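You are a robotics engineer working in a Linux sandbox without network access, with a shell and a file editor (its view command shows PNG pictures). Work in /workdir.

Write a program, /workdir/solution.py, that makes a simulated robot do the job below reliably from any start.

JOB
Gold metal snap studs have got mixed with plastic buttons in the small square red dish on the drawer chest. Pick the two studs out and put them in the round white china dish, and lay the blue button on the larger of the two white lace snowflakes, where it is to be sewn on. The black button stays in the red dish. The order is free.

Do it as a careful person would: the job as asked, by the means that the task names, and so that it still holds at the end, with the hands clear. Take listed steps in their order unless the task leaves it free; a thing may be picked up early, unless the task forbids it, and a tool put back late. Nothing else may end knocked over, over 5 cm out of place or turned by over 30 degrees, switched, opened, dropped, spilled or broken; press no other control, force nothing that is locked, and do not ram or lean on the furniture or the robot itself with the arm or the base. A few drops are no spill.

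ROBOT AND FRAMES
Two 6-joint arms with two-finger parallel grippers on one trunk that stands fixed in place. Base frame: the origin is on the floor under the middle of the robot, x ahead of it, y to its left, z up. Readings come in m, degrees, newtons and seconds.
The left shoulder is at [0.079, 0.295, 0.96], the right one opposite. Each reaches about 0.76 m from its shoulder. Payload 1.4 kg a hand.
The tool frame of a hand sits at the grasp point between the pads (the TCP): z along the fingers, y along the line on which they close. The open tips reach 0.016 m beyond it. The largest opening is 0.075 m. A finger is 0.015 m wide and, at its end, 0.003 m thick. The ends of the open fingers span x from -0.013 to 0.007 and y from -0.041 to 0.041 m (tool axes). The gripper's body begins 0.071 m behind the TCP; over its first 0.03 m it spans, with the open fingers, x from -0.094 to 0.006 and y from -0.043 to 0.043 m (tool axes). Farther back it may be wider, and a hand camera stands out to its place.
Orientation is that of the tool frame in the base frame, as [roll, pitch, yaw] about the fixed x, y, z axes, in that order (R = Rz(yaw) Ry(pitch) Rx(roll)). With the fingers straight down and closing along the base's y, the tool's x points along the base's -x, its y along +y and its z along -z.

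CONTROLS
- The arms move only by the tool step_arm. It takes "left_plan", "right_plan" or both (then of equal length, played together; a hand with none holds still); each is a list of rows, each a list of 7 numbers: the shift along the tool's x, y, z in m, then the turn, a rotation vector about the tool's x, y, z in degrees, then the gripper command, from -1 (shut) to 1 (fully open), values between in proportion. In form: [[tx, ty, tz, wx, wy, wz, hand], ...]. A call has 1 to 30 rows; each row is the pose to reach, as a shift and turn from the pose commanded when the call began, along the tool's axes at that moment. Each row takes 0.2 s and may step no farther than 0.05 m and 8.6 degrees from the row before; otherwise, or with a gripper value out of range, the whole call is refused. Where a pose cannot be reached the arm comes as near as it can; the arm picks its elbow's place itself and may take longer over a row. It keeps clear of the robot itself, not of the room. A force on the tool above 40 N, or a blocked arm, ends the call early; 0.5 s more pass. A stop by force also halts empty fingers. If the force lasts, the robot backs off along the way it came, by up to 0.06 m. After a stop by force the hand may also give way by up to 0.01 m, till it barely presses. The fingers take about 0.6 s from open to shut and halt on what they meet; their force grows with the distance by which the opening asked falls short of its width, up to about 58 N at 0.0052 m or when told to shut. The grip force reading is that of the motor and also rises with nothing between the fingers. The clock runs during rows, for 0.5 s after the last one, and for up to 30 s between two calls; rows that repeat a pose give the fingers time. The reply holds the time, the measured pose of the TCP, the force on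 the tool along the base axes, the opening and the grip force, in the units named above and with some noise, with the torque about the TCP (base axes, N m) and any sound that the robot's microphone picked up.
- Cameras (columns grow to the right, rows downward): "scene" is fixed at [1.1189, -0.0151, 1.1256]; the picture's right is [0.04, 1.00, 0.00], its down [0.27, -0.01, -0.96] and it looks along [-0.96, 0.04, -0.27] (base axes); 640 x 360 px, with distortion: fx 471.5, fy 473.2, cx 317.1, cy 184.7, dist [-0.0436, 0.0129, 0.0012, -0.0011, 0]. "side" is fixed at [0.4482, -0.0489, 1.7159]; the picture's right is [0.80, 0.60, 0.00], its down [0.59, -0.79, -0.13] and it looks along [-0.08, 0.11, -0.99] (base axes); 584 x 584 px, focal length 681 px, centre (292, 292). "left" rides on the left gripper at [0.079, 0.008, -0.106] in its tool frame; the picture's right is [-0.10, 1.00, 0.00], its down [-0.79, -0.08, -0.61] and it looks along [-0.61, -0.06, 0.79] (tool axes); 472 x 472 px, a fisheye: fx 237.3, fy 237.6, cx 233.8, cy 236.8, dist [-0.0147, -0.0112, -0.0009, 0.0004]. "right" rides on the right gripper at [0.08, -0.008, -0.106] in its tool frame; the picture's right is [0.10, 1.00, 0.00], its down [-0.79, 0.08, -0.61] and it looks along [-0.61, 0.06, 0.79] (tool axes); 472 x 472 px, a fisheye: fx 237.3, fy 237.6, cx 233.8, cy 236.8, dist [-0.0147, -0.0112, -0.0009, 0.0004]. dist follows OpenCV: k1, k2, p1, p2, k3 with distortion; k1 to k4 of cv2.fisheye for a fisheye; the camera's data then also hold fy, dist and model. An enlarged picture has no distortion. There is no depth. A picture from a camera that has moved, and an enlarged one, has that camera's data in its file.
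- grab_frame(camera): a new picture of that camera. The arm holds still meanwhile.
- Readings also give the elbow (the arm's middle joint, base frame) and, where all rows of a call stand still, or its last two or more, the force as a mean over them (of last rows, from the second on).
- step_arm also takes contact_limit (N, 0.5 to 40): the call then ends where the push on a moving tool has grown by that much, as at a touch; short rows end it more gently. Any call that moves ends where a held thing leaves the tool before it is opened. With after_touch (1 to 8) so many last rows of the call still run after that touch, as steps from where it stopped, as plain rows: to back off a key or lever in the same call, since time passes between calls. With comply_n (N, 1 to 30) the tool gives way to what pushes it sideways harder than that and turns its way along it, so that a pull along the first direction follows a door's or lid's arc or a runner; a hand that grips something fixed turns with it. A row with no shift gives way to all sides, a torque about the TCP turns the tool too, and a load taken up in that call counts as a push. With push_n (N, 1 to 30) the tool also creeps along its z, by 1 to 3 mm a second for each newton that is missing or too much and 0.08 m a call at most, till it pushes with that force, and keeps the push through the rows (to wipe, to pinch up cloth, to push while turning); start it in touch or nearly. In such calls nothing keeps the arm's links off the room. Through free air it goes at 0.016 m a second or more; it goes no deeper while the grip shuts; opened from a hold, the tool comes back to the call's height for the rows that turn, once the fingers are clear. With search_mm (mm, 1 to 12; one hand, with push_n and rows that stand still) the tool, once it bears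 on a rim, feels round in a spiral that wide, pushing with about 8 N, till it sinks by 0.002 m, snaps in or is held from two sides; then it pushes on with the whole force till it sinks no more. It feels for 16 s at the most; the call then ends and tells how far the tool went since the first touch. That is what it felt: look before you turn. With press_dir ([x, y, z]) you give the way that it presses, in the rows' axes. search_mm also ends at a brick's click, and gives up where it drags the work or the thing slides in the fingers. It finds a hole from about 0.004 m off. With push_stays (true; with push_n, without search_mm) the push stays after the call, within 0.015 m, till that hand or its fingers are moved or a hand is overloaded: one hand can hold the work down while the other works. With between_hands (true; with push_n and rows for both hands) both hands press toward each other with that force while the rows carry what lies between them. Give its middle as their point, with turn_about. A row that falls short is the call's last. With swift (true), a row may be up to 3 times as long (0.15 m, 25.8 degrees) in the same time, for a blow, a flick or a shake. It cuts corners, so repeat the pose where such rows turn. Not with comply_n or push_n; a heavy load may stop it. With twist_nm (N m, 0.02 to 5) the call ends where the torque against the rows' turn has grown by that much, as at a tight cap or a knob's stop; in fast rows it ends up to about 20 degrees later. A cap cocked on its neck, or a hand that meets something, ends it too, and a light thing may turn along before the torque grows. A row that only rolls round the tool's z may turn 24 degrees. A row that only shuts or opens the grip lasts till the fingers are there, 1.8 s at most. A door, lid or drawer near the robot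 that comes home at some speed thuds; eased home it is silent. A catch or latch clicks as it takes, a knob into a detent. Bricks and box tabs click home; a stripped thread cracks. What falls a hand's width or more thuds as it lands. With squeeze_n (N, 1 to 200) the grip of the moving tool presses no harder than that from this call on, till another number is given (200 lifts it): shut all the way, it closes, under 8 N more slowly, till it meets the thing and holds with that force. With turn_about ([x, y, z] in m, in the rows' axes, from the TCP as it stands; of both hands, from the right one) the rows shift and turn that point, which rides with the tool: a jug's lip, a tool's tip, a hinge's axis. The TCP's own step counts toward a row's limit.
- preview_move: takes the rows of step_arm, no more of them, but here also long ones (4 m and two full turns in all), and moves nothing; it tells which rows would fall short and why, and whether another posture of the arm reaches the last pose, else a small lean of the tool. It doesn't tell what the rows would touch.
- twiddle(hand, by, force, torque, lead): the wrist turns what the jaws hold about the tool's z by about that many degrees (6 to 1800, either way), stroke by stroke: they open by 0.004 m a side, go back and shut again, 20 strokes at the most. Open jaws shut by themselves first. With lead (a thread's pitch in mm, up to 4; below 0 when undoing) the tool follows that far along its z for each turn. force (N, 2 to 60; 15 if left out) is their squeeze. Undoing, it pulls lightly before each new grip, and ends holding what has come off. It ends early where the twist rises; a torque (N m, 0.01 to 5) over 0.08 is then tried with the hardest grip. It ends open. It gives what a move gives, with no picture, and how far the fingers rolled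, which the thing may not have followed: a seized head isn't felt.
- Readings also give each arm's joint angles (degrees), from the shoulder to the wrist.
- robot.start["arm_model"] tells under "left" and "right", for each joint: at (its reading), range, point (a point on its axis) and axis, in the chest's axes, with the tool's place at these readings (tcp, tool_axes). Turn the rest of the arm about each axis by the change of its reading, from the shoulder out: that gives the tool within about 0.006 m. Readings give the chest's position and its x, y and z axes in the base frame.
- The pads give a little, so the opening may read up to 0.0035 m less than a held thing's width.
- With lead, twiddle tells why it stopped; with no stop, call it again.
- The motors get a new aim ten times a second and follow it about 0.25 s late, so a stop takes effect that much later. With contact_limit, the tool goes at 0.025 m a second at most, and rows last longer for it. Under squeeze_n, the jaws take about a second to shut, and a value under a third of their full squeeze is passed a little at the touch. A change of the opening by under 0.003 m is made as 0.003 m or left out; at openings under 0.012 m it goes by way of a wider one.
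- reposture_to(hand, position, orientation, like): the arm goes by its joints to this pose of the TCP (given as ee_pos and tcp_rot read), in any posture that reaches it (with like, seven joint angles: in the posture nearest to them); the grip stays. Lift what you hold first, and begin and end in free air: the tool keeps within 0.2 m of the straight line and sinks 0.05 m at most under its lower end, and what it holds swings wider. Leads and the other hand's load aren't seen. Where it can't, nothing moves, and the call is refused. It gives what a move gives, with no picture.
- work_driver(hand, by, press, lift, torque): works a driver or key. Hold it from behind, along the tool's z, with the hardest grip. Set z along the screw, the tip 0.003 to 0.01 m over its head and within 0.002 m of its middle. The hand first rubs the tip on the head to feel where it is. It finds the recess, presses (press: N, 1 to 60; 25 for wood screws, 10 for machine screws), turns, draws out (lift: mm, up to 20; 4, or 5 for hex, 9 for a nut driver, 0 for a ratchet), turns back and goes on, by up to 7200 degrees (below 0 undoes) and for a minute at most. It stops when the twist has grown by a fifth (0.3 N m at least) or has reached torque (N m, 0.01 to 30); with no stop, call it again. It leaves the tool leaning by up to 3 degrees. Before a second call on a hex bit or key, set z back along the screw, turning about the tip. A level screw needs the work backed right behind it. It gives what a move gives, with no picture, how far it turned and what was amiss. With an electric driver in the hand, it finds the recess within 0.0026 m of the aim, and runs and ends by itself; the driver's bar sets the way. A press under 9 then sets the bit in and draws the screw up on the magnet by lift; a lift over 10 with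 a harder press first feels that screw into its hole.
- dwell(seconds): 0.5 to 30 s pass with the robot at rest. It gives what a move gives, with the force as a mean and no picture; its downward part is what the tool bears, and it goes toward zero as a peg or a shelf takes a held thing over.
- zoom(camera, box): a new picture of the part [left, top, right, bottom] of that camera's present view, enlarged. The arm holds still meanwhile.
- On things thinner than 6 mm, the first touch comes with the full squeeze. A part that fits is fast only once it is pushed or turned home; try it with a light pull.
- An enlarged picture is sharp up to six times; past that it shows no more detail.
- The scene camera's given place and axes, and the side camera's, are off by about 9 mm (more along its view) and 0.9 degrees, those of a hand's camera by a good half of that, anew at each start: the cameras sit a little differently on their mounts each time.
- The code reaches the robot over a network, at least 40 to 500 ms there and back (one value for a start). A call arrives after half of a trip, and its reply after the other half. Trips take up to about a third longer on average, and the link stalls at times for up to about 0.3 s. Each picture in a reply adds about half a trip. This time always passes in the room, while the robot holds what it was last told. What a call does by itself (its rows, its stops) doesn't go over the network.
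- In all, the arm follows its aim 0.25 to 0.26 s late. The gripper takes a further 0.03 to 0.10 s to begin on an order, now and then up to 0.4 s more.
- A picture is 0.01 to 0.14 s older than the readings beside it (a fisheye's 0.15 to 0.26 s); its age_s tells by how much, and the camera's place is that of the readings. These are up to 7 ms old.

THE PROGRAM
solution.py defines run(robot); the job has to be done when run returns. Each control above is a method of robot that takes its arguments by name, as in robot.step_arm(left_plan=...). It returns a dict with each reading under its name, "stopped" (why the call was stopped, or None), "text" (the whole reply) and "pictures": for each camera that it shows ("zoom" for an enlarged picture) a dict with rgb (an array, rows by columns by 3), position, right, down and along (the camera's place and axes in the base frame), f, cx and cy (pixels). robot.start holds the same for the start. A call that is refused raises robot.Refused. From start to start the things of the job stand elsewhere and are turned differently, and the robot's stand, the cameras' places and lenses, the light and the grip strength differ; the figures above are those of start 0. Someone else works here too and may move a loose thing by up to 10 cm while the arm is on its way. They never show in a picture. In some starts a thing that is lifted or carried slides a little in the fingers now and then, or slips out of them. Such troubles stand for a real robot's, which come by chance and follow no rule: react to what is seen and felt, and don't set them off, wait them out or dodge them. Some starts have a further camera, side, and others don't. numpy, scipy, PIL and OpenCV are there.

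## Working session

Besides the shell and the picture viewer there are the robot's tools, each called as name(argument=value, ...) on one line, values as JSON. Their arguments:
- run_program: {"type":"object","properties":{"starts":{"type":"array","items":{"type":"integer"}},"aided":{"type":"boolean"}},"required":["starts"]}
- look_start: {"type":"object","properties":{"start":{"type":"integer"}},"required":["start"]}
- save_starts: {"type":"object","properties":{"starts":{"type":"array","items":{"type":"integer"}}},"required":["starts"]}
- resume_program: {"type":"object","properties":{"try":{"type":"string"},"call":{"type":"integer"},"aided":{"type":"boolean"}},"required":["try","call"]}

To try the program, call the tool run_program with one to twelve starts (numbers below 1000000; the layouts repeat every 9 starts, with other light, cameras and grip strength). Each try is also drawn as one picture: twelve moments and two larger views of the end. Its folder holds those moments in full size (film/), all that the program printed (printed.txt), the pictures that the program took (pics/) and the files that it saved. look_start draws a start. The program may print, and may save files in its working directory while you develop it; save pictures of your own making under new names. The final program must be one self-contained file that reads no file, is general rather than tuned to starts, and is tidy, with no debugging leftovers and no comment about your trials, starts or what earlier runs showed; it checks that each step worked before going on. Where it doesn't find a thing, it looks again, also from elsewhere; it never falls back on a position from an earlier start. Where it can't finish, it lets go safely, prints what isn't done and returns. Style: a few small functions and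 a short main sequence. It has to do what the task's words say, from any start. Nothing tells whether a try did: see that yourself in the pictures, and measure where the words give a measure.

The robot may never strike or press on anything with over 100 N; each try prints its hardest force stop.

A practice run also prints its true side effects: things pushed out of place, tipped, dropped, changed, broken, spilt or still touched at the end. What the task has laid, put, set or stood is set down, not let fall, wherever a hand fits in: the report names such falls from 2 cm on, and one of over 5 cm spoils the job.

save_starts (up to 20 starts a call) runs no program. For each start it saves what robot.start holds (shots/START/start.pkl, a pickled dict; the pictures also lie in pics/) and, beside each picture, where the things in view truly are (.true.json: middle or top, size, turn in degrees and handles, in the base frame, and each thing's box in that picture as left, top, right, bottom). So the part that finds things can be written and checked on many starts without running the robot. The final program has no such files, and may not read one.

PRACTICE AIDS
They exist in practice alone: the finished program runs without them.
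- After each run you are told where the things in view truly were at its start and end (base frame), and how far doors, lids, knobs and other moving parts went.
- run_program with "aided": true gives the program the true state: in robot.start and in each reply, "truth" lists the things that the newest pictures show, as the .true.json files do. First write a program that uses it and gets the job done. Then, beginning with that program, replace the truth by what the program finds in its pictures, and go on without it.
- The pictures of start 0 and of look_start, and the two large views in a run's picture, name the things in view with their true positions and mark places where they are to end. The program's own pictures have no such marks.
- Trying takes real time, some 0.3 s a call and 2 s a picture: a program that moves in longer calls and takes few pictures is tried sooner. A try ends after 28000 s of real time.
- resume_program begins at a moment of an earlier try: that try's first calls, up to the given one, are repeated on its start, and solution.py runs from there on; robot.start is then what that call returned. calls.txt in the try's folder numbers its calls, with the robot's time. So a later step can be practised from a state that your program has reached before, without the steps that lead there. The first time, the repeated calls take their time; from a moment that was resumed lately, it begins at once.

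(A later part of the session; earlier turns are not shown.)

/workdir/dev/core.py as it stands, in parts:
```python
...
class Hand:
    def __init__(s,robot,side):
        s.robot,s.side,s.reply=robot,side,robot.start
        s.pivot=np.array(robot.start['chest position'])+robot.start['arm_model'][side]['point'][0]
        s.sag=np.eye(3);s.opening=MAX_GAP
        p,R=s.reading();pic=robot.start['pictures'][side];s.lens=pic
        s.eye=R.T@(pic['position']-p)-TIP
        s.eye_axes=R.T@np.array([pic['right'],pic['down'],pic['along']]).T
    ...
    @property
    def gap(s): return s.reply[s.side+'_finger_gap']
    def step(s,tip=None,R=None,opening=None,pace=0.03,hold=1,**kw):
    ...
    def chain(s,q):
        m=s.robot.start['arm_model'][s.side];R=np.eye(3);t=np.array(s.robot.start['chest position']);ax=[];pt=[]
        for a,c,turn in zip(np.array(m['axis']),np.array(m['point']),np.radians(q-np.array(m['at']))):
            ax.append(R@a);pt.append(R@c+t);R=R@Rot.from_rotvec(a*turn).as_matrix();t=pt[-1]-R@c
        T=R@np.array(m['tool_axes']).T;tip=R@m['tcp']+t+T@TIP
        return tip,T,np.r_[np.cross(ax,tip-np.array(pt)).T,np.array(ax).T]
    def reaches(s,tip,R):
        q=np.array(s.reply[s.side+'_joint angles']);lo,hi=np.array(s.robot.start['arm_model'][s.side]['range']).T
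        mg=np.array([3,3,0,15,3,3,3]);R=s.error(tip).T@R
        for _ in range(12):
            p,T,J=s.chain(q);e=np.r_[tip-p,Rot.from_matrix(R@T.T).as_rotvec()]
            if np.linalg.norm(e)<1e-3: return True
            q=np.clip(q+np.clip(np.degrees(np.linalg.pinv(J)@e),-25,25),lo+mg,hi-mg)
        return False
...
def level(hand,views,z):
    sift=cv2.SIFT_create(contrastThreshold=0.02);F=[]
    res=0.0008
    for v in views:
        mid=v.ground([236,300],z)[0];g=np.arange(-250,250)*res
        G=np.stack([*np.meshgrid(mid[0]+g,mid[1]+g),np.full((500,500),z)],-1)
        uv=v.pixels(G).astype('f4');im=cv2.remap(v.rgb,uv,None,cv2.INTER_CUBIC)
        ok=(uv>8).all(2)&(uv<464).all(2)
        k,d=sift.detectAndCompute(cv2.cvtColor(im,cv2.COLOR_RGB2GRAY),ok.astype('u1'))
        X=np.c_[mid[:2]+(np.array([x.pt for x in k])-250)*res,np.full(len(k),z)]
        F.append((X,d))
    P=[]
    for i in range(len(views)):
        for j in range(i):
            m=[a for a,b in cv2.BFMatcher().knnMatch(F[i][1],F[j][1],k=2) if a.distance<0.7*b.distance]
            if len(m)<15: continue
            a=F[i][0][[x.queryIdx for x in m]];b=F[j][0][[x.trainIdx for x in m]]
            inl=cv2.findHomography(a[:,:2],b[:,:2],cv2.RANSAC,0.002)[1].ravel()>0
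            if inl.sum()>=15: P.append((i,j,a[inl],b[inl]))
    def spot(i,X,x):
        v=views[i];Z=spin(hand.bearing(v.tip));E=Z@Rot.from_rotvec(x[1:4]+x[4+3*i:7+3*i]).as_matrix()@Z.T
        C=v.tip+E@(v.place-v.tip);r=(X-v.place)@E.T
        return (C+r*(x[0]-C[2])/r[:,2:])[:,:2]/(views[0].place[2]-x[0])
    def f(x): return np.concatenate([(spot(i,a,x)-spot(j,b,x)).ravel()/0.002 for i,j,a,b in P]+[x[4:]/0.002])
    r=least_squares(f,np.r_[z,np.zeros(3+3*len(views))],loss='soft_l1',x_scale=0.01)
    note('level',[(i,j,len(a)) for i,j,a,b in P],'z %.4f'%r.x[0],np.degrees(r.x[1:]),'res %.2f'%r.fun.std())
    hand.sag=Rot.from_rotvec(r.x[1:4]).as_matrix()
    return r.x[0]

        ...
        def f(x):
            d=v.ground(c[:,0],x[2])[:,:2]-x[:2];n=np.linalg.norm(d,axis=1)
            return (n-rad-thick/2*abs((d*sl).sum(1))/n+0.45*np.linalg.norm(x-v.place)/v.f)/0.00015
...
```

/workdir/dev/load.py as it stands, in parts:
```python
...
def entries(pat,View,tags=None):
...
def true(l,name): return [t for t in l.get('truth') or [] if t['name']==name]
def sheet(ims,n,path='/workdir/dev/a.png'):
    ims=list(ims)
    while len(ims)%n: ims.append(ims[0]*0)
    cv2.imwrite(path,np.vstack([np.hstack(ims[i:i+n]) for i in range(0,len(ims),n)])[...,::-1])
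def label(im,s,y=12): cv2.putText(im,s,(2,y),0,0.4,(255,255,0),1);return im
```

```bash
cd /workdir && cat > dev/final.py <<'E'
"""Put the two gold studs in the white dish and lay the blue button on the large snowflake.

Each hand finds things with its own camera and steers by it, so the errors of the arm's
readings cancel out. The red dish is called the tray here, and the white dish the bowl.
Lengths are in metres, angles in degrees.
"""
from collections import namedtuple

import cv2
import numpy as np
from scipy.optimize import least_squares
from scipy.spatial.transform import Rotation

UP = np.array([0.0, 0.0, 1.0])
TIP = np.array([0.005, 0.0, 0.016])  # lowest corner of the leaning fingers, in tool axes
TIP_THICKNESS, MAX_GAP, SQUEEZE = 0.003, 0.075, 15
BITE = 0.003  # how far ahead of that corner the middle of a held thing lies
TRAY_HALF, TRAY_CORNER, TRAY_WALL = 0.040, 0.013, 0.003
BOWL_RADIUS, FLAKE_RADIUS = 0.059, 0.069

Spot = namedtuple("Spot", "score centre yaw", defaults=(0.0,))  # a score from 1 on is a sure find
Item = namedtuple("Item", "name colour radius edge")  # edge: thickness at the rim
Place = namedtuple("Place", "name find radius floor rim")  # heights above the chest's top


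class NotFound(Exception):
    """Something that the job needs is nowhere to be seen."""


# ---------------------------------------------------------------- geometry

def spin(yaw):
    return Rotation.from_euler("z", yaw, degrees=True).as_matrix()


def ahead(yaw):
    return spin(yaw)[:, 0]


def attitude(yaw, lean):
    """Tool axes with the fingers down and their tips leaning ahead along yaw."""
    return Rotation.from_euler("yz", [180 - lean, yaw], degrees=True).as_matrix()


def flat(vectors):
    """Horizontal length."""
    return np.linalg.norm(vectors[..., :2], axis=-1)


def at_height(point, z):
    return np.r_[point[:2], z]


def grid(half):
    """A level grid of points one millimetre apart, reaching half millimetres each way."""
    x, y = np.mgrid[-half:half + 1, -half:half + 1] * 0.001
    return np.dstack([x, y, 0 * x])


def beyond_tray(points, centre, yaw):
    """How far points lie outside the tray's outline; negative inside it."""
    over = abs(((points - centre) @ spin(yaw))[..., :2]) - (TRAY_HALF - TRAY_CORNER)
    return flat(np.maximum(over, 0)) + np.minimum(over.max(-1), 0) - TRAY_CORNER


class View:
    """An undistorted picture and the pose of the camera that took it."""

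    def __init__(self, picture, place, axes):
        self.rgb, self.f, self.c = picture["rgb"], picture["f"], np.array([picture["cx"], picture["cy"]])
        self.place, self.axes = place, axes

    def rays(self, pixels):
        return np.c_[(pixels - self.c) / self.f, np.ones(len(pixels))] @ self.axes.T

    def ground(self, pixels, z):
        rays = self.rays(pixels)
        return self.place + rays * (z - self.place[2]) / np.minimum(rays[:, 2:], -0.01)

    def middle(self, z):
        return self.ground(np.array([[0.5, 0.6]]) * self.rgb.shape[1::-1], z)[0]

    def from_above(self, z):
        """The picture redrawn as a map of the plane at height z, and each map pixel's place."""
        points = self.middle(z) + grid(200)
        local = (points - self.place) @ self.axes
        pixels = self.c + self.f * local[..., :2] / np.maximum(local[..., 2:], 1e-3)
        return cv2.remap(self.rgb, pixels.astype("f4"), None, cv2.INTER_CUBIC), points


# ---------------------------------------------------------------- the arms

class Hand:
    """One arm with its gripper, its camera and what that camera has found."""

    def __init__(self, robot, side):
        self.robot, self.side, self.reply = robot, side, robot.start
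        self.model, self.lens = robot.start["arm_model"][side], robot.start["pictures"][side]
        self.chest = np.array(robot.start["chest position"])
        self.pivot = self.chest + self.model["point"][0]
        tcp, axes = self.reading()
        self.eye = axes.T @ (self.lens["position"] - tcp) - TIP
        self.eye_axes = axes.T @ np.array([self.lens[k] for k in ("right", "down", "along")]).T
        self.sag, self.opening = np.eye(3), MAX_GAP
        self.table, self.known = self.chest[2] - 0.2, {}  # calibrate() measures the table's height

    def read(self, name):
        return np.array(self.reply[f"{self.side}_{name}"])

    def reading(self):
        return self.read("ee_pos"), Rotation.from_euler("xyz", self.read("tcp_rot"), degrees=True).as_matrix()

    def bearing(self, point):
        return np.degrees(np.arctan2(point[1] - self.pivot[1], point[0] - self.pivot[0]))

    def error(self, point):
        """The turn from the read to the true tool axes; it swings round with the shoulder."""
        swing = spin(self.bearing(point))
        return swing @ self.sag @ swing.T

    @property
    def tip(self):
        tcp, axes = self.reading()
        return tcp + axes @ TIP

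    @property
    def axes(self):
        return self.error(self.tip) @ self.reading()[1]

    @property
    def gap(self):
        return float(self.read("finger_gap"))

    @property
    def holds(self):
        return self.opening == 0 and self.gap > 0.002

    def move(self, tip=None, axes=None, opening=None, pace=0.03, rest=1, **options):
        """Go straight to a pose of the fingertips; what is left out stays as it is."""
        tcp, now = self.reading()
        tip = self.tip if tip is None else tip
        then = now if axes is None else self.error(tip).T @ axes
        self.opening = self.opening if opening is None else opening
        shift = now.T @ (tip - then @ TIP - tcp)
        turn = Rotation.from_matrix(now.T @ then).as_rotvec(degrees=True)
        count = min(30 - rest, 1 + int(max(np.linalg.norm(shift) / pace, np.linalg.norm(turn) / 7)))
        rows = [np.r_[np.r_[shift, turn] * min(1, row / count), 2 * self.opening / MAX_GAP - 1].tolist()
                for row in range(1, count + rest + 1)]
        self.reply = self.robot.step_arm(**{f"{self.side}_plan": rows}, **options)

    def chain(self, angles):
        """Fingertip, tool axes and Jacobian at these joint angles."""
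        turn, shift, axes, points = np.eye(3), self.chest, [], []
        for axis, point, angle in zip(self.model["axis"], self.model["point"], angles - self.model["at"]):
            axes.append(turn @ axis)
            points.append(turn @ point + shift)
            turn = turn @ Rotation.from_rotvec(np.multiply(axis, angle), degrees=True).as_matrix()
            shift = points[-1] - turn @ point
        tool = turn @ np.transpose(self.model["tool_axes"])
        tip = turn @ self.model["tcp"] + shift + tool @ TIP
        return tip, tool, np.c_[np.cross(axes, tip - points), axes].T

    def reaches(self, tip, axes):
        angles, axes = self.read("joint angles"), self.error(tip).T @ axes
        low, high = np.transpose(self.model["range"])
        margin = np.array([3, 3, 0, 15, 3, 3, 3])
        for _ in range(12):
            there, tool, jacobian = self.chain(angles)
            miss = np.r_[tip - there, Rotation.from_matrix(axes @ tool.T).as_rotvec()]
            if np.linalg.norm(miss) < 1e-3:
                return True
            step = np.clip(np.degrees(np.linalg.pinv(jacobian) @ miss), -25, 25)
            angles = np.clip(angles + step, low + margin, high - margin)
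        return False

    def nudge(self, shift, **options):
        """Shift the fingertips with three joints only, so that the others' friction stays out of it."""
        jacobian = self.chain(self.read("joint angles"))[2][:, [0, 1, 4]]
        turn = Rotation.from_rotvec(jacobian[3:] @ np.linalg.solve(jacobian[:3], shift)).as_matrix()
        self.move(self.tip + shift, self.error(self.tip + shift) @ turn @ self.reading()[1], **options)

    def zoom(self, box):
        picture = self.robot.zoom(camera=self.side, box=[int(edge) for edge in box])["pictures"]["zoom"]
        return View(picture, self.tip + self.axes @ self.eye, self.axes @ self.eye_axes)

    def look(self, point, around):
        """An enlarged picture of what lies that far around a point."""
        ray = self.eye_axes.T @ (self.axes.T @ (point - self.tip) - self.eye)
        offset = self.lens["f"] * np.arctan2(flat(ray), ray[2]) * ray[:2] / max(flat(ray), 1e-9)
        half = np.clip(self.lens["f"] * around / np.linalg.norm(ray), 40, 160)
        middle = np.clip(offset + [self.lens["cx"], self.lens["cy"]], half, len(self.lens["rgb"]) - half)
        return self.zoom([*(middle - half), *(middle + half)])


# ---------------------------------------------------------------- finding things in a picture

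def blur(image, sigma):
    return cv2.GaussianBlur(image.astype("f4"), (0, 0), sigma)


def chroma(rgb):
    smooth = blur(rgb, 1)
    return np.moveaxis(smooth / (smooth.sum(2, keepdims=True) + 15), 2, 0)


def red(rgb):
    r, g, b = chroma(rgb)
    return (r - g > 0.13) & (b - g > -0.03)


def gold(rgb):
    r, g, b = chroma(rgb)
    glint = (rgb[..., :2].min(2) > 225) & (g - b > 0.02)
    return ((g - b > 0.09) & (r > 1.03 * g)) | glint


def blue(rgb):
    r, g, b = chroma(rgb)
    return (b - r > 0.08) & (b - g > 0.06)


def colourless(rgb):
    return np.ptp(chroma(rgb), axis=0) < 0.07


def white(rgb):
    light = blur(rgb.min(2), 1)
    return colourless(rgb) & (light > 0.5 * np.percentile(light[light > 0], 90))


def mean_over(image, weights):
    kernel = (weights / abs(weights).sum()).astype("f4")
    return cv2.filter2D(image.astype("f4"), -1, kernel, borderType=cv2.BORDER_CONSTANT)


def peak(scores, points, yaw=0.0):
    index = np.unravel_index(scores.argmax(), scores.shape)
    return Spot(float(scores[index]), points[index], yaw)


def best(spots):
    return max(spots, key=lambda spot: spot.score, default=None)


def outlines(mask):
    """The outer edges of a mask's patches."""
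    contours = cv2.findContours(mask.astype("u1"), cv2.RETR_LIST, cv2.CHAIN_APPROX_NONE)[0]
    return [c[:, 0] for c in contours if len(c) >= 20 and cv2.contourArea(c, True) < 0]


def find_tray(view, table):
    """A red rounded square: matched on the map, then fitted to its edge, which also gives its height."""
    image, points = view.from_above(table + TRAY.rim)
    mask, matches = red(image), []
    for yaw in range(0, 90, 10):
        out = beyond_tray(grid(70), 0, yaw)
        contrast = mean_over(mask, abs(out + 0.006) < 0.004) - mean_over(mask, abs(out - 0.008) < 0.004)
        matches.append(peak(contrast / 0.65, points, yaw))
    rough = best(matches)
    if rough.score < 1:
        return rough
    edge = np.vstack(outlines(red(view.rgb)))
    edge = edge[abs(beyond_tray(view.ground(edge, rough.centre[2]), rough.centre, rough.yaw)) < 0.009]
    pose = np.r_[rough.centre, rough.yaw]
    for noise in (0.002, 0.0005):
        pose = least_squares(lambda p: beyond_tray(view.ground(edge, p[2]), p[:3], p[3]) / noise, pose,
                             loss="cauchy", x_scale=[0.001, 0.001, 0.001, 1]).x
    return Spot(rough.score, pose[:3], pose[3])


def find_bowl(view, table):
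    """A round edge of the bowl's size with plain white inside it."""
    image, points = view.from_above(table + BOWL.rim)
    dx, dy = np.gradient(np.log(blur(image.min(2), 1) + 10))
    edges = (dx + 1j * dy) ** 2 / (dx ** 2 + dy ** 2 + 1e-4)
    around = grid(70)
    radial = np.exp(2j * np.arctan2(around[..., 1], around[..., 0]))
    rings = [radial * (abs(flat(around) - BOWL_RADIUS - more) < 0.002) for more in (-0.003, 0, 0.003)]
    roundness = np.max([mean_over(edges.real, ring.real) + mean_over(edges.imag, ring.imag) for ring in rings], 0)
    whiteness = mean_over(white(image), abs(flat(around) - 0.04) < 0.012)
    return peak(roundness * whiteness ** 2 / 0.7, points)


def find_flake(view, table):
    """White lace that looks the same after a quarter turn, out to the large snowflake's radius."""
    image, points = view.from_above(table + 0.003)
    light = np.log(image.min(2) + 15.0)
    lace = np.pad(blur(np.tanh((blur(light, 0.7) - blur(light, 3)) / 0.08), 0.7), 70)
    size, alike = len(image), 0
    offsets = [(u, v) for u in range(1, 70, 2) for v in range(1, 70, 2)
               if 0.36 < np.hypot(u, v) * 0.001 / FLAKE_RADIUS < 0.9]
    for u, v in offsets:
        a, b, c, d = (lace[70 + i:70 + i + size, 70 + j:70 + j + size] for i, j in ((u, v), (-v, u), (-u, -v), (v, -u)))
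        alike += (a + c) * (b + d) / len(offsets)
    return peak(alike * mean_over(white(image), flat(grid(40)) < 0.04) / 0.4, points)


def patches(view, item, z):
    """Patches of an item's colour on the plane z: outline, middle, and area and width in the item's own."""
    millimetre = 0.001 * view.f / np.linalg.norm(view.middle(z) - view.place)
    brush = cv2.getStructuringElement(cv2.MORPH_ELLIPSE, (int(1.5 * millimetre) | 1,) * 2)
    for edge in outlines(cv2.morphologyEx(item.colour(view.rgb).astype("u1"), cv2.MORPH_OPEN, brush)):
        outline = (view.ground(edge, z)[:, :2] / item.radius).astype("f4")
        middle, width = cv2.minEnclosingCircle(outline)
        yield edge, np.r_[np.multiply(middle, item.radius), z], cv2.contourArea(cv2.convexHull(outline)) / np.pi, width


def fit_disc(view, item, edge, guess):
    """Place a disc of known size by its outline. If that isn't round, the guess stands as an unsure find."""
    rays = view.rays(edge)

    def misfit(centre):
        spokes = (view.ground(edge, centre[2]) - centre)[:, :2]
        side = item.edge / 2 * abs((spokes * rays[:, :2]).sum(1) / rays[:, 2]) / flat(spokes)
        half_pixel = 0.45 * np.linalg.norm(centre - view.place) / view.f
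        return (flat(spokes) - item.radius - side + half_pixel) / 0.00015

    fit = least_squares(misfit, guess, loss="cauchy", x_scale=0.001, bounds=(guess - 0.02, guess + 0.02))
    score = (abs(fit.fun) < 2).mean() / 0.7 * (0.5 if abs(fit.x - guess).max() > 0.018 else 1)
    return Spot(score, fit.x if score >= 1 else guess)


def find_items(view, item, z):
    return [fit_disc(view, item, edge, middle) for edge, middle, area, width in patches(view, item, z)
            if 0.35 < area < 1.8 and 0.7 < width < 1.6]


def count_on(view, item, place, spot, table):
    """How many such items lie on a place, even partly covered or touching each other."""
    return sum(1 if area < 1.6 else 2 for _, middle, area, _ in patches(view, item, table + place.floor)
               if 0.2 < area < 3 and flat(middle - spot.centre) < place.radius)


STUD = Item("stud", gold, 0.0065, 0.0)
BLUE = Item("blue button", blue, 0.0107, 0.002)
BLACK = Item("black button", colourless, 0.0107, 0.002)
TRAY = Place("red dish", find_tray, 0.04, 0.006, 0.013)
BOWL = Place("white dish", find_bowl, 0.045, 0.009, 0.04)
FLAKE = Place("large snowflake", find_flake, 0.03, 0.007, 0.003)


# ---------------------------------------------------------------- calibration

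def find_eye(hand, views):
    """The camera's place on the gripper, from the fingertips: they stay dark while the background changes."""
    light = blur(np.max([view.rgb.max(2) for view in views], 0), 0.8)
    shade = np.median([light[-30:, :30], light[-30:, -30:]])
    dark = (light < shade + 0.4 * (np.median(light) - shade)).astype("u1")
    labels = cv2.connectedComponents(cv2.morphologyEx(dark, cv2.MORPH_OPEN, np.ones((3, 3))))[1]
    tips = []
    for corner in (labels[-30:, :30], labels[-30:, -30:]):
        rows, columns = np.nonzero(labels == np.bincount(corner[corner > 0], minlength=1).argmax())
        tips.append([columns[rows < rows.min() + views[-1].f / 75].mean(), rows.min()])
    rays = views[-1].rays(np.array(tips)) @ hand.axes
    rays /= rays[:, 2:]
    eye = -rays.mean(0) * (hand.gap + TIP_THICKNESS) / max(np.linalg.norm(rays[0] - rays[1]), 0.01)
    return eye if np.linalg.norm(eye - hand.eye) < 0.02 else hand.eye


def shared_points(views, z):
    """For pairs of views, where on the plane z each of them sees the same features of the table."""
    sift, features, pairs = cv2.SIFT_create(contrastThreshold=0.02), [], []
    for i, view in enumerate(views):
        image, points = view.from_above(z)
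        keys, codes = sift.detectAndCompute(image, cv2.erode(image.max(2), np.ones((15, 15))))
        if len(keys) < 15:
            continue
        places = points[0, 0] + [[key.pt[1] * 0.001, key.pt[0] * 0.001, 0] for key in keys]
        for j, other_places, other_codes in features:
            matches = [a for a, b in cv2.BFMatcher().knnMatch(codes, other_codes, k=2) if a.distance < 0.7 * b.distance]
            if len(matches) >= 20:
                here, there = places[[m.queryIdx for m in matches]], other_places[[m.trainIdx for m in matches]]
                level = cv2.findHomography(here[:, :2], there[:, :2], cv2.RANSAC, 0.002)[1].ravel() > 0
                pairs.append((i, here[level], j, there[level]))
        features.append((i, places, codes))
    return pairs


def calibrate(hand):
    """Sweep once to measure the camera's mount, the hand's tilt and the table's height; returns the views."""
    views, fingers, tips, axes = zip(*[(view, hand.zoom([134, 110, 334, 310]), hand.tip, hand.axes)
                                       for view in sweep(hand, 0.43, (8, 20, 32, 44))])
    hand.eye = find_eye(hand, fingers)
    for view, tip, tool in zip(views, tips, axes):
        view.place = tip + tool @ hand.eye
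    pairs = shared_points(views, hand.table)

    def seen_at(i, points, x):  # x: table height, common tilt, and a little play for each view
        tilt = Rotation.from_rotvec(spin(hand.bearing(tips[i])) @ (x[1:4] + x[4 + 3 * i:7 + 3 * i])).as_matrix()
        place, rays = tips[i] + tilt @ (views[i].place - tips[i]), (points - views[i].place) @ tilt.T
        return (place + rays * (x[0] - place[2]) / rays[:, 2:])[:, :2].ravel() / (views[0].place[2] - x[0])

    def misfit(x):
        return np.concatenate([seen_at(i, a, x) - seen_at(j, b, x) for i, a, j, b in pairs] + [x[4:]]) / 0.002

    x = least_squares(misfit, np.r_[hand.table, np.zeros(3 + 3 * len(views))], loss="soft_l1", x_scale=0.01).x
    hand.table, hand.sag = x[0], Rotation.from_rotvec(x[1:4]).as_matrix()
    for view, tip in zip(views, tips):
        view.place, view.axes = tip + hand.error(tip) @ (view.place - tip), hand.error(tip) @ view.axes
    return views


# ---------------------------------------------------------------- looking about

def sweep(hand, reach, turns):
    """Swing the hand inward over the chest and take a wide view at each stop."""
    for yaw in -np.sign(hand.pivot[1]) * np.array(turns):
        hand.move(at_height(hand.pivot, hand.table + 0.15) + reach * ahead(yaw), attitude(yaw, 15), MAX_GAP, rest=2)
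        yield hand.zoom([126, 40, 346, 260])


def hover(hand, point, turn=0):
    """Look down on a point from close by, with the hand turned aside by so many degrees."""
    yaw = hand.bearing(point) + turn
    hand.move(at_height(point, hand.table + 0.1) - 0.02 * ahead(yaw), attitude(yaw, 20), MAX_GAP, rest=2)
    return hand.look(point, 0.1)


def locate(hand, place, turn=0):
    """See a place from close by, searching the top anew if it isn't where it was last seen."""
    for reach in (None, 0.47, 0.38):
        if reach:
            hand.known[place] = best(place.find(view, hand.table) for view in sweep(hand, reach, range(-4, 57, 12)))
        for aside in (turn, turn - 25):
            view = hover(hand, hand.known[place].centre, aside)
            spot = place.find(view, hand.table)
            if spot.score >= 1:
                centred = flat(spot.centre - hand.known[place].centre) < 0.03
                hand.known[place] = spot
                if centred:
                    return view
    raise NotFound(place.name)


def find_loose(hand, item, goal, turn, ruled_out):
    """An item that isn't at its goal yet, and the view of it: in the tray, or else on the top around it."""
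    def loose(view):
        return best(spot for spot in find_items(view, item, hand.table + TRAY.floor)
                    if flat(spot.centre - hand.known[goal].centre) > goal.radius
                    and all(flat(spot.centre - point) > 0.012 for point in ruled_out))

    view = locate(hand, TRAY, turn)
    tray, spot = hand.known[TRAY], loose(view)
    if spot and (spot.score >= 1 or beyond_tray(spot.centre, tray.centre, tray.yaw) < 0):
        return spot, view
    way, found = hand.known[goal].centre - tray.centre, [spot]
    for offset in (way / 3, way * 2 / 3, way, *(0.08 * ahead(yaw) for yaw in (-50, 0, 50, 110, -110))):
        found.append(loose(hover(hand, tray.centre + offset, turn)))
        if found[-1] and found[-1].score >= 1:
            break
    spot = best(filter(None, found))
    return spot, spot and hover(hand, spot.centre, turn)


# ---------------------------------------------------------------- picking and placing

def finger_room(hand, item, centre, yaw, side, others):
    """The play that one finger has between the item and the tray's wall or the other items."""
    gaps = np.arange(-0.003, 0.0051, 0.0005)
    back = [[[along, side * (item.radius + gap + thick), 0]
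             for along, thick in ((-0.006, 0.0045), (0.002, 0.004), (0.010, 0.0035))] for gap in gaps]
    points, tray = centre + back @ spin(yaw).T, hand.known[TRAY]
    room = beyond_tray(points, tray.centre, tray.yaw)
    if beyond_tray(centre, tray.centre, tray.yaw) < 0:
        room = -room - TRAY_WALL
    for other, radius in others:
        room = np.minimum(room, flat(points - other) - radius)
    return np.minimum(room.min(1), gaps).max()


def bowl_room(hand, centre, yaw, lean):
    """How far the fingers and the camera's line of sight stay from the bowl's rim."""
    if BOWL not in hand.known:
        return np.inf
    fingers, sight = BOWL.rim * np.tan(np.radians([lean, lean + 32]))
    points = [[along - fingers, across, 0] for along in (-0.005, 0.012, 0.03) for across in (-0.016, 0.016)]
    points = centre + (points + [[-sight, 0, 0]]) @ spin(yaw).T
    return flat(points - hand.known[BOWL].centre).min() - BOWL_RADIUS - 0.003


def plan_grasp(hand, item, centre, view, turn):
    """Tool axes, the fingertips' offset from the item, and the opening that leave the most room."""
    others = [(spot.centre, kind.radius) for kind in (STUD, BLUE, BLACK) for spot in find_items(view, kind, centre[2])
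              if flat(spot.centre - centre) > item.radius]
    options = []
    for aside in range(-110, 111, 5):
        yaw = hand.bearing(centre) + aside
        rooms = [finger_room(hand, item, centre, yaw, side, others) for side in (1, -1)]
        for lean in (10, 15, 20, 25, 30):
            room = min(*rooms, bowl_room(hand, centre, yaw, lean), 0.0035)
            if room > -0.006:
                options.append((1000 * room - 0.05 * lean - 0.005 * abs(aside - turn), yaw, lean, rooms))
    for _, yaw, lean, rooms in sorted(options, reverse=True):
        if hand.reaches(centre + 0.045 * UP, attitude(yaw, lean)):
            left, right = np.clip(rooms, 0.0015, 0.0045)
            return attitude(yaw, lean), spin(yaw) @ [-BITE, (left - right) / 2, -item.edge], 2 * item.radius + left + right
    return None


def lower(hand, aim, lowest, care):
    """Sink in steps toward the point that aim() gives, till something bears or the tips are down to lowest.

    Contact shows as ordered travel that the arm doesn't make. False if aim() loses its point.
    """
    slack = pauses = 0
    for _ in range(40):
        target = aim()
        if target is None:
            return False
        before = hand.tip
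        height = before[2] - target[2]
        drop = np.clip(height - 0.012, 0.003, 0.012)
        if flat(target - before) > care and 0.008 < height < 0.014 and pauses < 4:
            drop, pauses = 0, pauses + 1
        hand.nudge(at_height(target - before, -drop))
        sunk = before[2] - hand.tip[2]
        slack = 0 if sunk > 0.6 * drop > 0 else slack + drop - sunk
        if hand.tip[2] < lowest or slack > (0.0025 if height - sunk < 0.001 else 0.0055 if height < 0.012 else 0.025):
            break
    return True


def rise(hand, height):
    """Lift the fingertips straight up; the first step leans outward against the arm's inward drag."""
    for outward in (0.15, 0, 0, 0):
        left = hand.table + height - hand.tip[2]
        if left > 0.003:
            hand.nudge(left * (UP + outward * ahead(hand.bearing(hand.tip))), pace=0.01)


def pick(hand, item, centre, grasp):
    """Steer the fingers down round an item by sight, shut them and lift. False if the item isn't there."""
    axes, offset, opening = grasp
    track = [centre]

    def aim():
        spots = find_items(hand.look(track[-1], 0.03), item, track[-1][2])
        spot = best(spot for spot in spots if flat(spot.centre - track[-1]) < 0.015)
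        if spot:
            track.append(spot.centre)
        return track[-1] + offset if spot or hand.tip[2] < track[-1][2] + 0.012 else None

    hand.move(hand.tip + at_height(centre - hand.tip, 0), axes, opening, squeeze_n=200)
    hand.move(centre + offset + 0.04 * UP, axes, rest=2)
    there = lower(hand, aim, hand.table - 0.01, care=0.001)
    if there:
        hand.move(opening=0, rest=4, squeeze_n=SQUEEZE)
        tray = hand.known[TRAY]
        if not abs(hand.gap - 2 * item.radius + 0.001) < 0.003:
            hand.move(opening=opening, rest=2)
        elif beyond_tray(centre, tray.centre, tray.yaw) < 0:
            hand.table = hand.tip[2] - TRAY.floor
    rise(hand, TRAY.rim + 0.015)
    return there


def carry(hand, item, goal, offset):
    """Bring the held item over its goal, following that if it was moved. Returns where the tips are to go down."""
    seen = False
    for _ in range(10):
        hanging = max(0, 2 * item.radius - 0.002 - hand.gap)  # an item that has swivelled hangs lower
        height = max(goal.rim, TRAY.rim) + 0.013 + hanging
        rise(hand, height)
        spot = hand.known[goal]
        yaw = hand.bearing(spot.centre)
        target = at_height(spot.centre, hand.table + goal.floor) + (offset - BITE) * ahead(yaw)
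        if not hand.holds or flat(target - hand.tip) < 0.01:
            return target if hand.holds and seen else None
        part = 1 / np.ceil(flat(target - hand.tip) / 0.08)
        turn = Rotation.from_matrix(attitude(yaw, 15) @ hand.axes.T).as_rotvec()
        hand.move(at_height(hand.tip + part * (target - hand.tip), hand.table + height),
                  Rotation.from_rotvec(part * turn).as_matrix() @ hand.axes, pace=0.02)
        now = goal.find(hand.look(spot.centre, 0.12), hand.table)
        seen = flat(now.centre - spot.centre) < (0.13 if now.score >= 1 else 0.015 if part == 1 else 0)
        if seen:
            hand.known[goal] = now
    return None


def set_down(hand, item, target):
    lower(hand, lambda: target if hand.holds else None, target[2] + 0.001, care=0.004)
    hand.move(opening=2 * item.radius + 0.007, rest=2)


def put_back(hand, item, origin):
    hand.move(at_height(origin, hand.tip[2]), attitude(hand.bearing(origin), 20), pace=0.02)
    set_down(hand, item, origin)


def deliver(hand, item, count, goal):
    """Move items to their goal till that many are seen lying there."""
    views = calibrate(hand)
    hand.known = {place: best(place.find(view, hand.table) for view in views) for place in (TRAY, goal)}
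    locate(hand, TRAY)
    hand.table = hand.known[TRAY].centre[2] - TRAY.rim
    ruled_out = []
    for turn in (0,) * count + (0, 30, -30) * 3 + (None,):
        done = count_on(locate(hand, goal, turn or 0), item, goal, hand.known[goal], hand.table)
        if done >= count or turn is None:
            return done >= count
        spot, view = find_loose(hand, item, goal, turn, ruled_out)
        grasp = spot and plan_grasp(hand, item, spot.centre, view, turn)
        if spot and not (grasp and pick(hand, item, spot.centre, grasp)) and spot.score < 1:
            ruled_out.append(spot.centre)
        if hand.holds:
            target = carry(hand, item, goal, 0.021 * ((count - 1) / 2 - done))
            if target is not None:
                set_down(hand, item, target)
            elif hand.holds:
                put_back(hand, item, spot.centre)
        rise(hand, BOWL.rim + 0.02)


def park(hand):
    hand.move(hand.pivot + [0.24, 0, 0.01], attitude(0, 0), MAX_GAP)


def run(robot):
    left, right = Hand(robot, "left"), Hand(robot, "right")
    park(left)
    for hand, item, count, goal in ((right, STUD, 2, BOWL), (left, BLUE, 1, FLAKE)):
        try:
            if not deliver(hand, item, count, goal):
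                print(f"Not done: a {item.name} is missing from the {goal.name}.")
            if hand is left and not count_on(locate(hand, TRAY), BLACK, TRAY, hand.known[TRAY], hand.table):
                print("Not done: the black button is not to be seen in the red dish.")
        except NotFound as missing:
            print(f"Not done: moving the {item.name}, as the {missing} is not to be found.")
        park(hand)
E
cat > dev/t3.py <<'E'
import sys,time;sys.path.insert(0,'dev')
from final import *
from load import entries,true
from collections import defaultdict
np.set_printoptions(precision=2,suppress=True,linewidth=200)
S=defaultdict(list)
for l,v in entries(sys.argv[1],View,['survey','dish','placed','goal']):
    for f,name in((find_tray,'stud dish'),(find_bowl,'bead dish'),(find_flake,'large lace snowflake')):
        if (f is find_bowl and l['side']=='left') or (f is find_flake and l['side']=='right'): continue
        s=f(v,0.758);t=true(l,name)
        ok=bool(t) and flat(s.centre-t[0]['centre'])<0.032
        S[name,'ok '+l['tag'] if ok else 'false'].append(s.score)
        if f is find_tray and ok and l['tag']=='dish':
            print(l['run'],l['side'],'tray z %.1f'%((s.centre[2]-0.013)*1000),[(k.name[:4],'%.2f'%d.score,'%.1f'%(d.centre[2]*1000-6),((d.centre-s.centre)@spin((s.yaw+45)%90-45)*1000)[:2].round(1)) for k in (STUD,BLUE,BLACK) for d in find_items(v,k,s.centre[2]-0.007)])
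for k in sorted(S): print(k,np.sort(S[k])[-8:] if k[1]=='false' else np.sort(S[k]))
E
python dev/t3.py 'runs/005_*' | sed "s/array//g;s/[',()]//g"; python -c "
import pickle;print(pickle.load(open('shots/0/start.pkl','rb'))['arm_model']['right']['point'][0])"
```

```text
0 right tray z 765.8 [stud 0.34 765.8 [ 59.3 -28.5] stud 1.23 769.3 [-18.2  17.3] stud 0.15 765.8 [-84.9  65. ] stud 0.36 765.8 [ 78.7 -58.3] stud 1.01 772.1 [-19.4 -19. ] stud 0.17 765.8 [ 54.1 -69.5] blue 1.10 762.0 [ 23.9 -12.7] blac 0.08 765.8 [172.7  -9.8] blac 0.19 765.8 [140.5  -3. ] blac 0.36 765.8 [ 83.4 -17. ] blac 0.45 765.8 [21.2 21.2] blac 0.19 765.8 [ -19.9 -112.9]]
0 right tray z 766.5 [stud 1.00 766.5 [ 0.1 24.4] stud 0.29 766.5 [-68.5  62.6] stud 1.14 771.9 [-18.4 -17.8] blue 1.32 763.0 [ 22.9 -12.1] blac 0.14 766.5 [178.5 -18.1] blac 0.18 766.5 [153.  -10.7] blac 0.09 766.5 [127.1 -39.7] blac 0.30 766.5 [ 94.9 -22.8] blac 0.40 766.5 [26.9 20.5]]
0 left tray z 762.1 [stud 0.40 762.1 [208.1  89.1] stud 0.22 762.1 [188.5  95.4] stud 1.43 767.3 [-17.9 -13.6] stud 0.10 762.1 [-47.3 -63.6] stud 0.19 762.1 [-61.7 -43.6] blue 1.28 757.8 [ 23.4 -16.7] blac 0.17 762.1 [177.2  -2.9] blac 0.09 762.1 [155.1 -37.1] blac 0.03 762.1 [ 108.9 -123.2] blac 0.31 762.1 [124.3 -91.9] blac 0.23 762.1 [126.4 -33.1] blac 0.24 762.1 [  62.4 -156.8] blac 0.15 762.1 [  43.1 -106.8] blac 0.38 762.1 [ 81.7 -17. ] blac 0.29 762.1 [89.1 18.1] blac 0.12 762.1 [87.8 42. ] blac 0.25 762.1 [25.9 18.1]]
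2 right tray z 760.4 [stud 0.17 760.4 [161.9 121.9] stud 0.53 760.4 [100.8 160.9] stud 0.06 760.4 [186.   85.2] stud 1.28 767.0 [-19.4  15.3] stud 0.13 760.4 [-87.4  69.5] stud 0.94 760.4 [-15.  -15.7] stud 0.17 760.4 [-92.9  33.9] blue 0.71 760.4 [ 21.5 -15.5] blac 0.23 760.4 [135.6  -4.5] blac 0.36 760.4 [ 81.6 -17.8] blac 0.66 760.4 [21.2 21.4] blac 0.11 760.4 [ 39.7 -37.8] blac 0.07 760.4 [ -0.7 -63.4]]
2 right tray z 760.4 [stud 1.15 769.5 [-20.9 -20.7] blue 1.15 754.2 [ 27.5 -10.1] blac 0.14 760.4 [169.5 -53.4] blac 0.24 760.4 [21.  23.2] blac 0.08 760.4 [ -0.5 -62. ] blac 0.17 760.4 [  21.9 -108.8] blac 0.21 760.4 [  -6.5 -110.9] blac 0.47 760.4 [ -15.5 -111.4]]
2 left tray z 760.0 [stud 0.60 760.0 [  19.5 -221.2] stud 0.20 760.0 [   0.2 -223.8] blue 1.23 759.3 [ 20.2 -20.4] blac 0.07 760.0 [  12.2 -131.8] blac 0.06 760.0 [  -4.5 -139.5] blac 0.41 760.0 [ 81.3 -16.6] blac 0.16 760.0 [ -2.2 -67.7] blac 1.00 742.9 [29.9  9.4]]
4 right tray z 758.1 [stud 0.29 758.1 [ 54.8 139.9] stud 1.03 763.4 [-18.9  16.1] stud 1.15 767.2 [-20.2 -20.2] blue 0.64 758.1 [ 21.4 -16.3] blac 0.29 758.1 [ 83.2 -16.6] blac 0.73 758.1 [21.9 20.8] blac 0.12 758.1 [ 24.2 -16. ]]
4 right tray z 758.4 [stud 0.35 758.4 [134.7  89.3] stud 0.95 758.4 [-13.6 -16.6] blue 0.81 758.4 [ 22.2 -14.1] blac 0.18 758.4 [121.1  29.9] blac 0.49 758.4 [21.4 23.2] blac 0.21 758.4 [  23.4 -108.2] blac 0.46 758.4 [ -13.4 -112.1]]
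4 right tray z 758.7 [stud 0.16 758.7 [111.  101.9] stud 0.06 758.7 [123.9  85.1] stud 0.17 758.7 [ 54.6 136.4] stud 0.95 758.7 [-13.9 -17. ] blue 0.69 758.7 [ 22.  -14.5] blac 0.08 758.7 [121.5  30.2] blac 0.12 758.7 [173.3 -51.8] blac 0.16 758.7 [154.8 -71.3] blac 0.48 758.7 [21.1 23.4] blac 0.47 758.7 [ 42.9 -39.2] blac 0.29 758.7 [  23.5 -107.7] blac 0.46 758.7 [ -13.7 -112.3]]
4 left tray z 759.8 [stud 0.22 759.8 [ 216.8 -112. ] stud 0.20 759.8 [217.4 -98. ] stud 0.51 759.8 [93.5 57.9] blue 1.15 762.0 [ 18.7 -18.2] blac 0.08 759.8 [  37.1 -134.7] blac 0.18 759.8 [140.6  -4.2] blac 0.07 759.8 [120.4   5. ] blac 0.33 759.8 [ 82.5 -16.7] blac 0.28 759.8 [ -2.1 -67.2] blac 0.50 759.8 [18.8 17.1]]
6 right tray z 765.5 [stud 1.07 773.6 [-20.6  14. ] stud 0.93 765.5 [-14.7 -16.1] blue 0.64 765.5 [ 21.4 -15. ] blac 0.10 765.5 [139.   -4.1] blac 0.59 765.5 [21.8 21.8] blac 0.09 765.5 [ 24.7 -17.2] blac 0.25 765.5 [ 41.5 -37.7] blac 0.07 765.5 [ -0.7 -62.9]]
6 left tray z 765.2 [stud 1.38 764.4 [-15.3 -16. ] blue 1.22 762.5 [ 22.6 -17. ] blac 0.32 765.2 [119.2 -33.7] blac 0.13 765.2 [ 66.6 -57.2] blac 0.20 765.2 [ 30.4 -99.5] blac 0.33 765.2 [ 76.2 -13.8] blac 0.48 765.2 [20.3 19.1]]
7 right tray z 764.5 [stud 0.21 764.5 [ 91.2 118.2] stud 0.20 764.5 [ 73.7 135.7] stud 0.19 764.5 [ 52.2 136.8] stud 1.06 772.8 [-20.6  13.7] stud 0.94 764.5 [-14.1 -16.2] blue 0.55 764.5 [ 21.8 -15.1] blac 0.11 764.5 [170.4 -10.2] blac 0.36 764.5 [ 82.  -16.5] blac 0.24 764.5 [21.9 21.9] blac 0.15 764.5 [ 24.7 -16.9] blac 0.07 764.5 [ 43.3 -39.3]]
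7 left tray z 759.5 [stud 0.21 759.5 [218.8   7.2] stud 0.25 759.5 [195.1  30.3] stud 0.23 759.5 [ -46.5 -117. ] stud 1.34 762.3 [-20.5 -13.4] blue 1.31 758.2 [ 18.  -16.5] blac 0.16 759.5 [118.  -98.5] blac 0.19 759.5 [134.1 -40.8] blac 0.12 759.5 [  15.  -140.8] blac 0.19 759.5 [105.4 -13.5] blac 0.52 759.5 [19.3 17.3]]
8 right tray z 764.6 [stud 0.18 764.6 [ 53.  135.6] stud 0.77 764.6 [-15.  20.] stud 0.59 764.6 [-14.2 -15.6] stud 0.15 764.6 [-103.1   37.8] blue 0.39 764.6 [ 21.8 -14.7] blac 0.32 764.6 [22.  22.5] blac 0.22 764.6 [ 22.8 -16.3] blac 0.09 764.6 [  0.1 -60.5]]
8 right tray z 763.1 [stud 0.19 763.1 [ 51.7 136.1] stud 0.75 763.1 [-15.4  19.5] stud 0.19 763.1 [-91.9  69. ] stud 0.79 763.1 [-14.5 -16. ] stud 0.17 763.1 [-102.    39.5] blue 0.37 763.1 [ 21.6 -15.4] blac 0.20 763.1 [ 84.2 -16.2] blac 0.43 763.1 [22.2 21.3] blac 0.12 763.1 [ 24.5 -15.1] blac 0.13 763.1 [ 41.8 -37.7] blac 0.08 763.1 [  0.4 -61.5]]
8 left tray z 769.6 [stud 0.26 769.6 [92.7 58.5] stud 1.35 772.9 [-17.4 -18.4] blue 1.03 768.5 [ 21.1 -22.2] blac 0.20 769.6 [   6.8 -146.7] blac 0.34 769.6 [  3.6 -73.2] blac 0.44 769.6 [18.9 15. ]]
bead dish false [0.57 0.59 0.61 0.63 0.67 0.7  0.75 0.82]
bead dish ok goal [0.7  0.74 0.82 0.84 1.21 1.31 1.45 1.47 1.47 1.51 1.6  1.63 1.64 1.68 1.7  1.71]
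bead dish ok placed [0.43 0.58 0.67 1.45 1.49 1.5  1.58]
bead dish ok survey [0.84 1.12 1.16 1.38 1.51 1.62 1.64 1.68 1.77 1.81 1.86 1.9 ]
large lace snowflake false [0.36 0.36 0.36 0.37 0.41 0.42 0.5  0.6 ]
large lace snowflake ok goal [0.82 0.93 1.04 1.06 1.07 1.15 1.67 1.95 2.01 2.17 2.3  2.46]
large lace snowflake ok placed [0.69 0.95 1.68 1.93 1.95 2.  ]
large lace snowflake ok survey [0.5  0.66 1.07 1.83 2.07 2.09 2.09 2.09 2.15 2.16 2.16 2.17 2.18 2.22 2.31 2.38 2.45 2.48]
stud dish false [0.73 0.73 0.74 0.78 0.8  0.8  0.83 0.91]
stud dish ok dish [1.43 1.45 1.45 1.47 1.48 1.5  1.51 1.51 1.51 1.52 1.52 1.52 1.52 1.53 1.53 1.54 1.54]
stud dish ok goal [0.59 0.65 0.87]
stud dish ok placed [0.55 0.58 0.78]
stud dish ok survey [0.59 0.8  0.82 0.87 1.16 1.19 1.23 1.38 1.39 1.4  1.43 1.47 1.47 1.5  1.51 1.52 1.52 1.53 1.53 1.53 1.53 1.53 1.53 1.53 1.53 1.53 1.53 1.54 1.54 1.54 1.54 1.54 1.54]
[0.06, -0.3, -0.0409]
```

```bash
cd /workdir && cat > dev/t4.py <<'E'
import sys,time;sys.path.insert(0,'dev')
from final import *
from load import entries,true
np.set_printoptions(precision=1,suppress=True,linewidth=200)
D=[]
for l,v in entries('runs/005_*',View,['dish']):
    s=find_tray(v,0.758)
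    if s.score<1: continue
    edge=np.vstack(outlines(red(v.rgb)));edge=edge[abs(beyond_tray(v.ground(edge,s.centre[2]),s.centre,s.yaw))<0.009]
    D.append((l,v,s,edge))
for d,zf,zr in ((0,0.002,0.012),(0.001,0,0.012),(0.002,0,0.012),(0.003,0,0.012),(0,0.004,0.012),(0,0,0.013),(0.02,0,0.013)):
    O=[];Z=[];C=[]
    for l,v,s,edge in D:
        f=lambda p:np.minimum(beyond_tray(v.ground(edge,p[2]+zr),p[:3],p[3]),beyond_tray(v.ground(edge,p[2]+zf),p[:3],p[3])+d)
        p=np.r_[s.centre-UP*0.013,s.yaw]
        for n in(0.002,0.0005): p=least_squares(lambda p:f(p)/n,p,loss='cauchy',x_scale=[.001,.001,.001,1]).x
        Z.append(p[2]*1000);C.append(np.median(abs(f(p)))*1000)
        if l['side']=='right' and l['t']<30:
            o=[((m-p[:3])@spin((p[3]+45)%90-45))[:2]*1000 for k in(STUD,BLUE,BLACK) for _,m,a,w in patches(v,k,p[2]+0.0065) if flat(m-p[:3])<0.035 and a>0.7]
            O+= [x-18*np.sign(x) for x in o]
    print(d,zf,zr,'res %.2f'%np.mean(C),'off',np.mean(O,0),np.std(O,0),np.array(Z))
E
python dev/t4.py
```

```text
0 0.002 0.012 res 0.30 off [-0.5 -0.2] [1.3 1.1] [759.  760.8 757.7 753.8 751.2 756.6 751.9 749.3 749.9 756.2 758.9 758.1 757.6 754.9 755.9 755.4 764.1]
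0.001 0 0.012 res 0.34 off [-0.6 -0.1] [1.3 1.1] [759.2 761.  757.9 754.  751.  757.5 753.  749.2 750.  757.1 759.2 758.6 757.6 755.7 756.  755.6 764.5]
0.002 0 0.012 res 0.32 off [-0.1  0.5] [1.1 1. ] [761.1 762.7 758.8 756.1 753.  759.1 754.9 751.4 752.2 758.6 761.3 759.6 759.6 757.7 757.8 757.7 766.2]
0.003 0 0.012 res 0.31 off [0.5 0.9] [0.9 0.8] [763.1 764.4 759.7 758.2 755.1 760.1 755.9 753.6 754.3 760.2 763.2 760.6 761.4 759.4 759.6 759.6 767.4]
0 0.004 0.012 res 0.27 off [0.1 0.1] [1.1 1. ] [760.6 762.2 758.4 755.4 753.4 757.6 753.4 751.5 752.  757.1 760.5 759.1 759.3 756.1 757.7 757.2 765.4]
0 0 0.013 res 0.35 off [-0.6 -0.2] [1.7 1.4] [755.5 757.6 756.9 750.3 747.  754.  749.6 745.1 745.9 753.6 755.4 756.8 754.  752.1 752.2 751.8 761.1]
0.02 0 0.013 res 0.32 off [2.9 2.3] [0.6 0.8] [765.8 766.5 762.1 760.4 760.4 760.1 758.1 758.4 758.7 759.8 765.5 765.2 764.5 759.5 764.7 763.1 769.6]
```

```bash
cd /workdir && python - <<'E'
s=open('dev/final.py').read()
s=s.replace('''    pose = np.r_[rough.centre, rough.yaw]
    for noise in (0.002, 0.0005):
        pose = least_squares(lambda p: beyond_tray(view.ground(edge, p[2]), p[:3], p[3]) / noise, pose,
                             loss="cauchy", x_scale=[0.001, 0.001, 0.001, 1]).x
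''','''
    def misfit(pose):  # the outline is the rim on the far side and the wall's foot on the near side
        return np.min([beyond_tray(view.ground(edge, pose[2] - down), pose[:3], pose[3]) for down in (0.001, 0.008)], 0)

    pose = np.r_[rough.centre, rough.yaw]
    for noise in (0.002, 0.0005):
        pose = least_squares(lambda x: misfit(x) / noise, pose, loss="cauchy", x_scale=[0.001, 0.001, 0.001, 1]).x
''')
a=s.index('def fit_disc');b=s.index('def find_items')
s=s[:a]+'''def fit_disc(view, item, edge, guess):
    """Score an outline by its roundness. In a close view, a round one's size also corrects the guessed place."""
    rays, pixel = view.rays(edge), np.linalg.norm(guess - view.place) / view.f

    def misfit(centre):
        spokes = (view.ground(edge, centre[2]) - centre)[:, :2]
        side = item.edge / 2 * abs((spokes * rays[:, :2]).sum(1) / rays[:, 2]) / flat(spokes)
        return (flat(spokes) - item.radius - side + 0.45 * pixel) / max(0.00015, 0.6 * pixel)

    fit = least_squares(misfit, guess, loss="cauchy", x_scale=0.001, bounds=(guess - 0.02, guess + 0.02))
    score = (abs(fit.fun) < 2).mean() / 0.7 * (0.5 if abs(fit.x - guess).max() > 0.018 else 1)
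    return Spot(score, fit.x if score >= 1 and pixel < 0.0002 else guess)


'''+s[b:]
s=s.replace("hand.pivot + [0.24, 0, 0.01]","hand.pivot + [0.24, 0, 0.05]")
open('dev/final.py','w').write(s)
E
cat > dev/t5.py <<'E'
import sys,time;sys.path.insert(0,'dev')
from final import *
from load import entries,true,sheet,label
from collections import defaultdict
np.set_printoptions(precision=2,suppress=True,linewidth=200)
S=defaultdict(list);ims=[]
for l,v in entries(sys.argv[1],View,sys.argv[2].split(',')):
    T=true(l,'snap stud');im,pts=v.from_above(0.765)
    for s in find_items(v,STUD,0.765):
        ok=any(flat(s.centre-t['centre'])<0.027 for t in T)
        S[ok].append(s.score)
        if s.score>0.6 and not ok or ok and s.score<1:
            c=(s.centre-pts[0,0])*1000
            ims.append(label(cv2.resize(cv2.getRectSubPix(im,(40,40),(c[1],c[0])),(120,120)),'%s %s %.2f'%(l['run'],ok,s.score)))
print(np.sort(S[True]),len(S[False]),np.sort(S[False])[-30:]);sheet(ims[:64],16)
E
python dev/t5.py 'runs/005_*' dish,placed
```

```text
[0.24 0.26 0.29 0.35 0.36 0.41 0.42 0.54 0.7  0.84 0.86 0.86 0.86 0.87 0.88 0.95 0.95 0.96 0.99 1.04 1.04 1.04 1.05 1.07 1.11 1.12 1.12 1.15 1.15 1.16 1.2  1.21 1.27 1.27 1.31 1.31 1.32 1.37 1.38
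 1.39 1.43 1.43 1.43 1.43 1.43 1.43 1.43 1.43 1.43] 106 [0.38 0.39 0.4  0.41 0.41 0.42 0.42 0.42 0.42 0.42 0.43 0.44 0.44 0.44 0.44 0.45 0.46 0.48 0.54 0.55 0.56 0.7  0.71 0.71 0.8  0.85 0.93 0.95 0.95 0.95]
```

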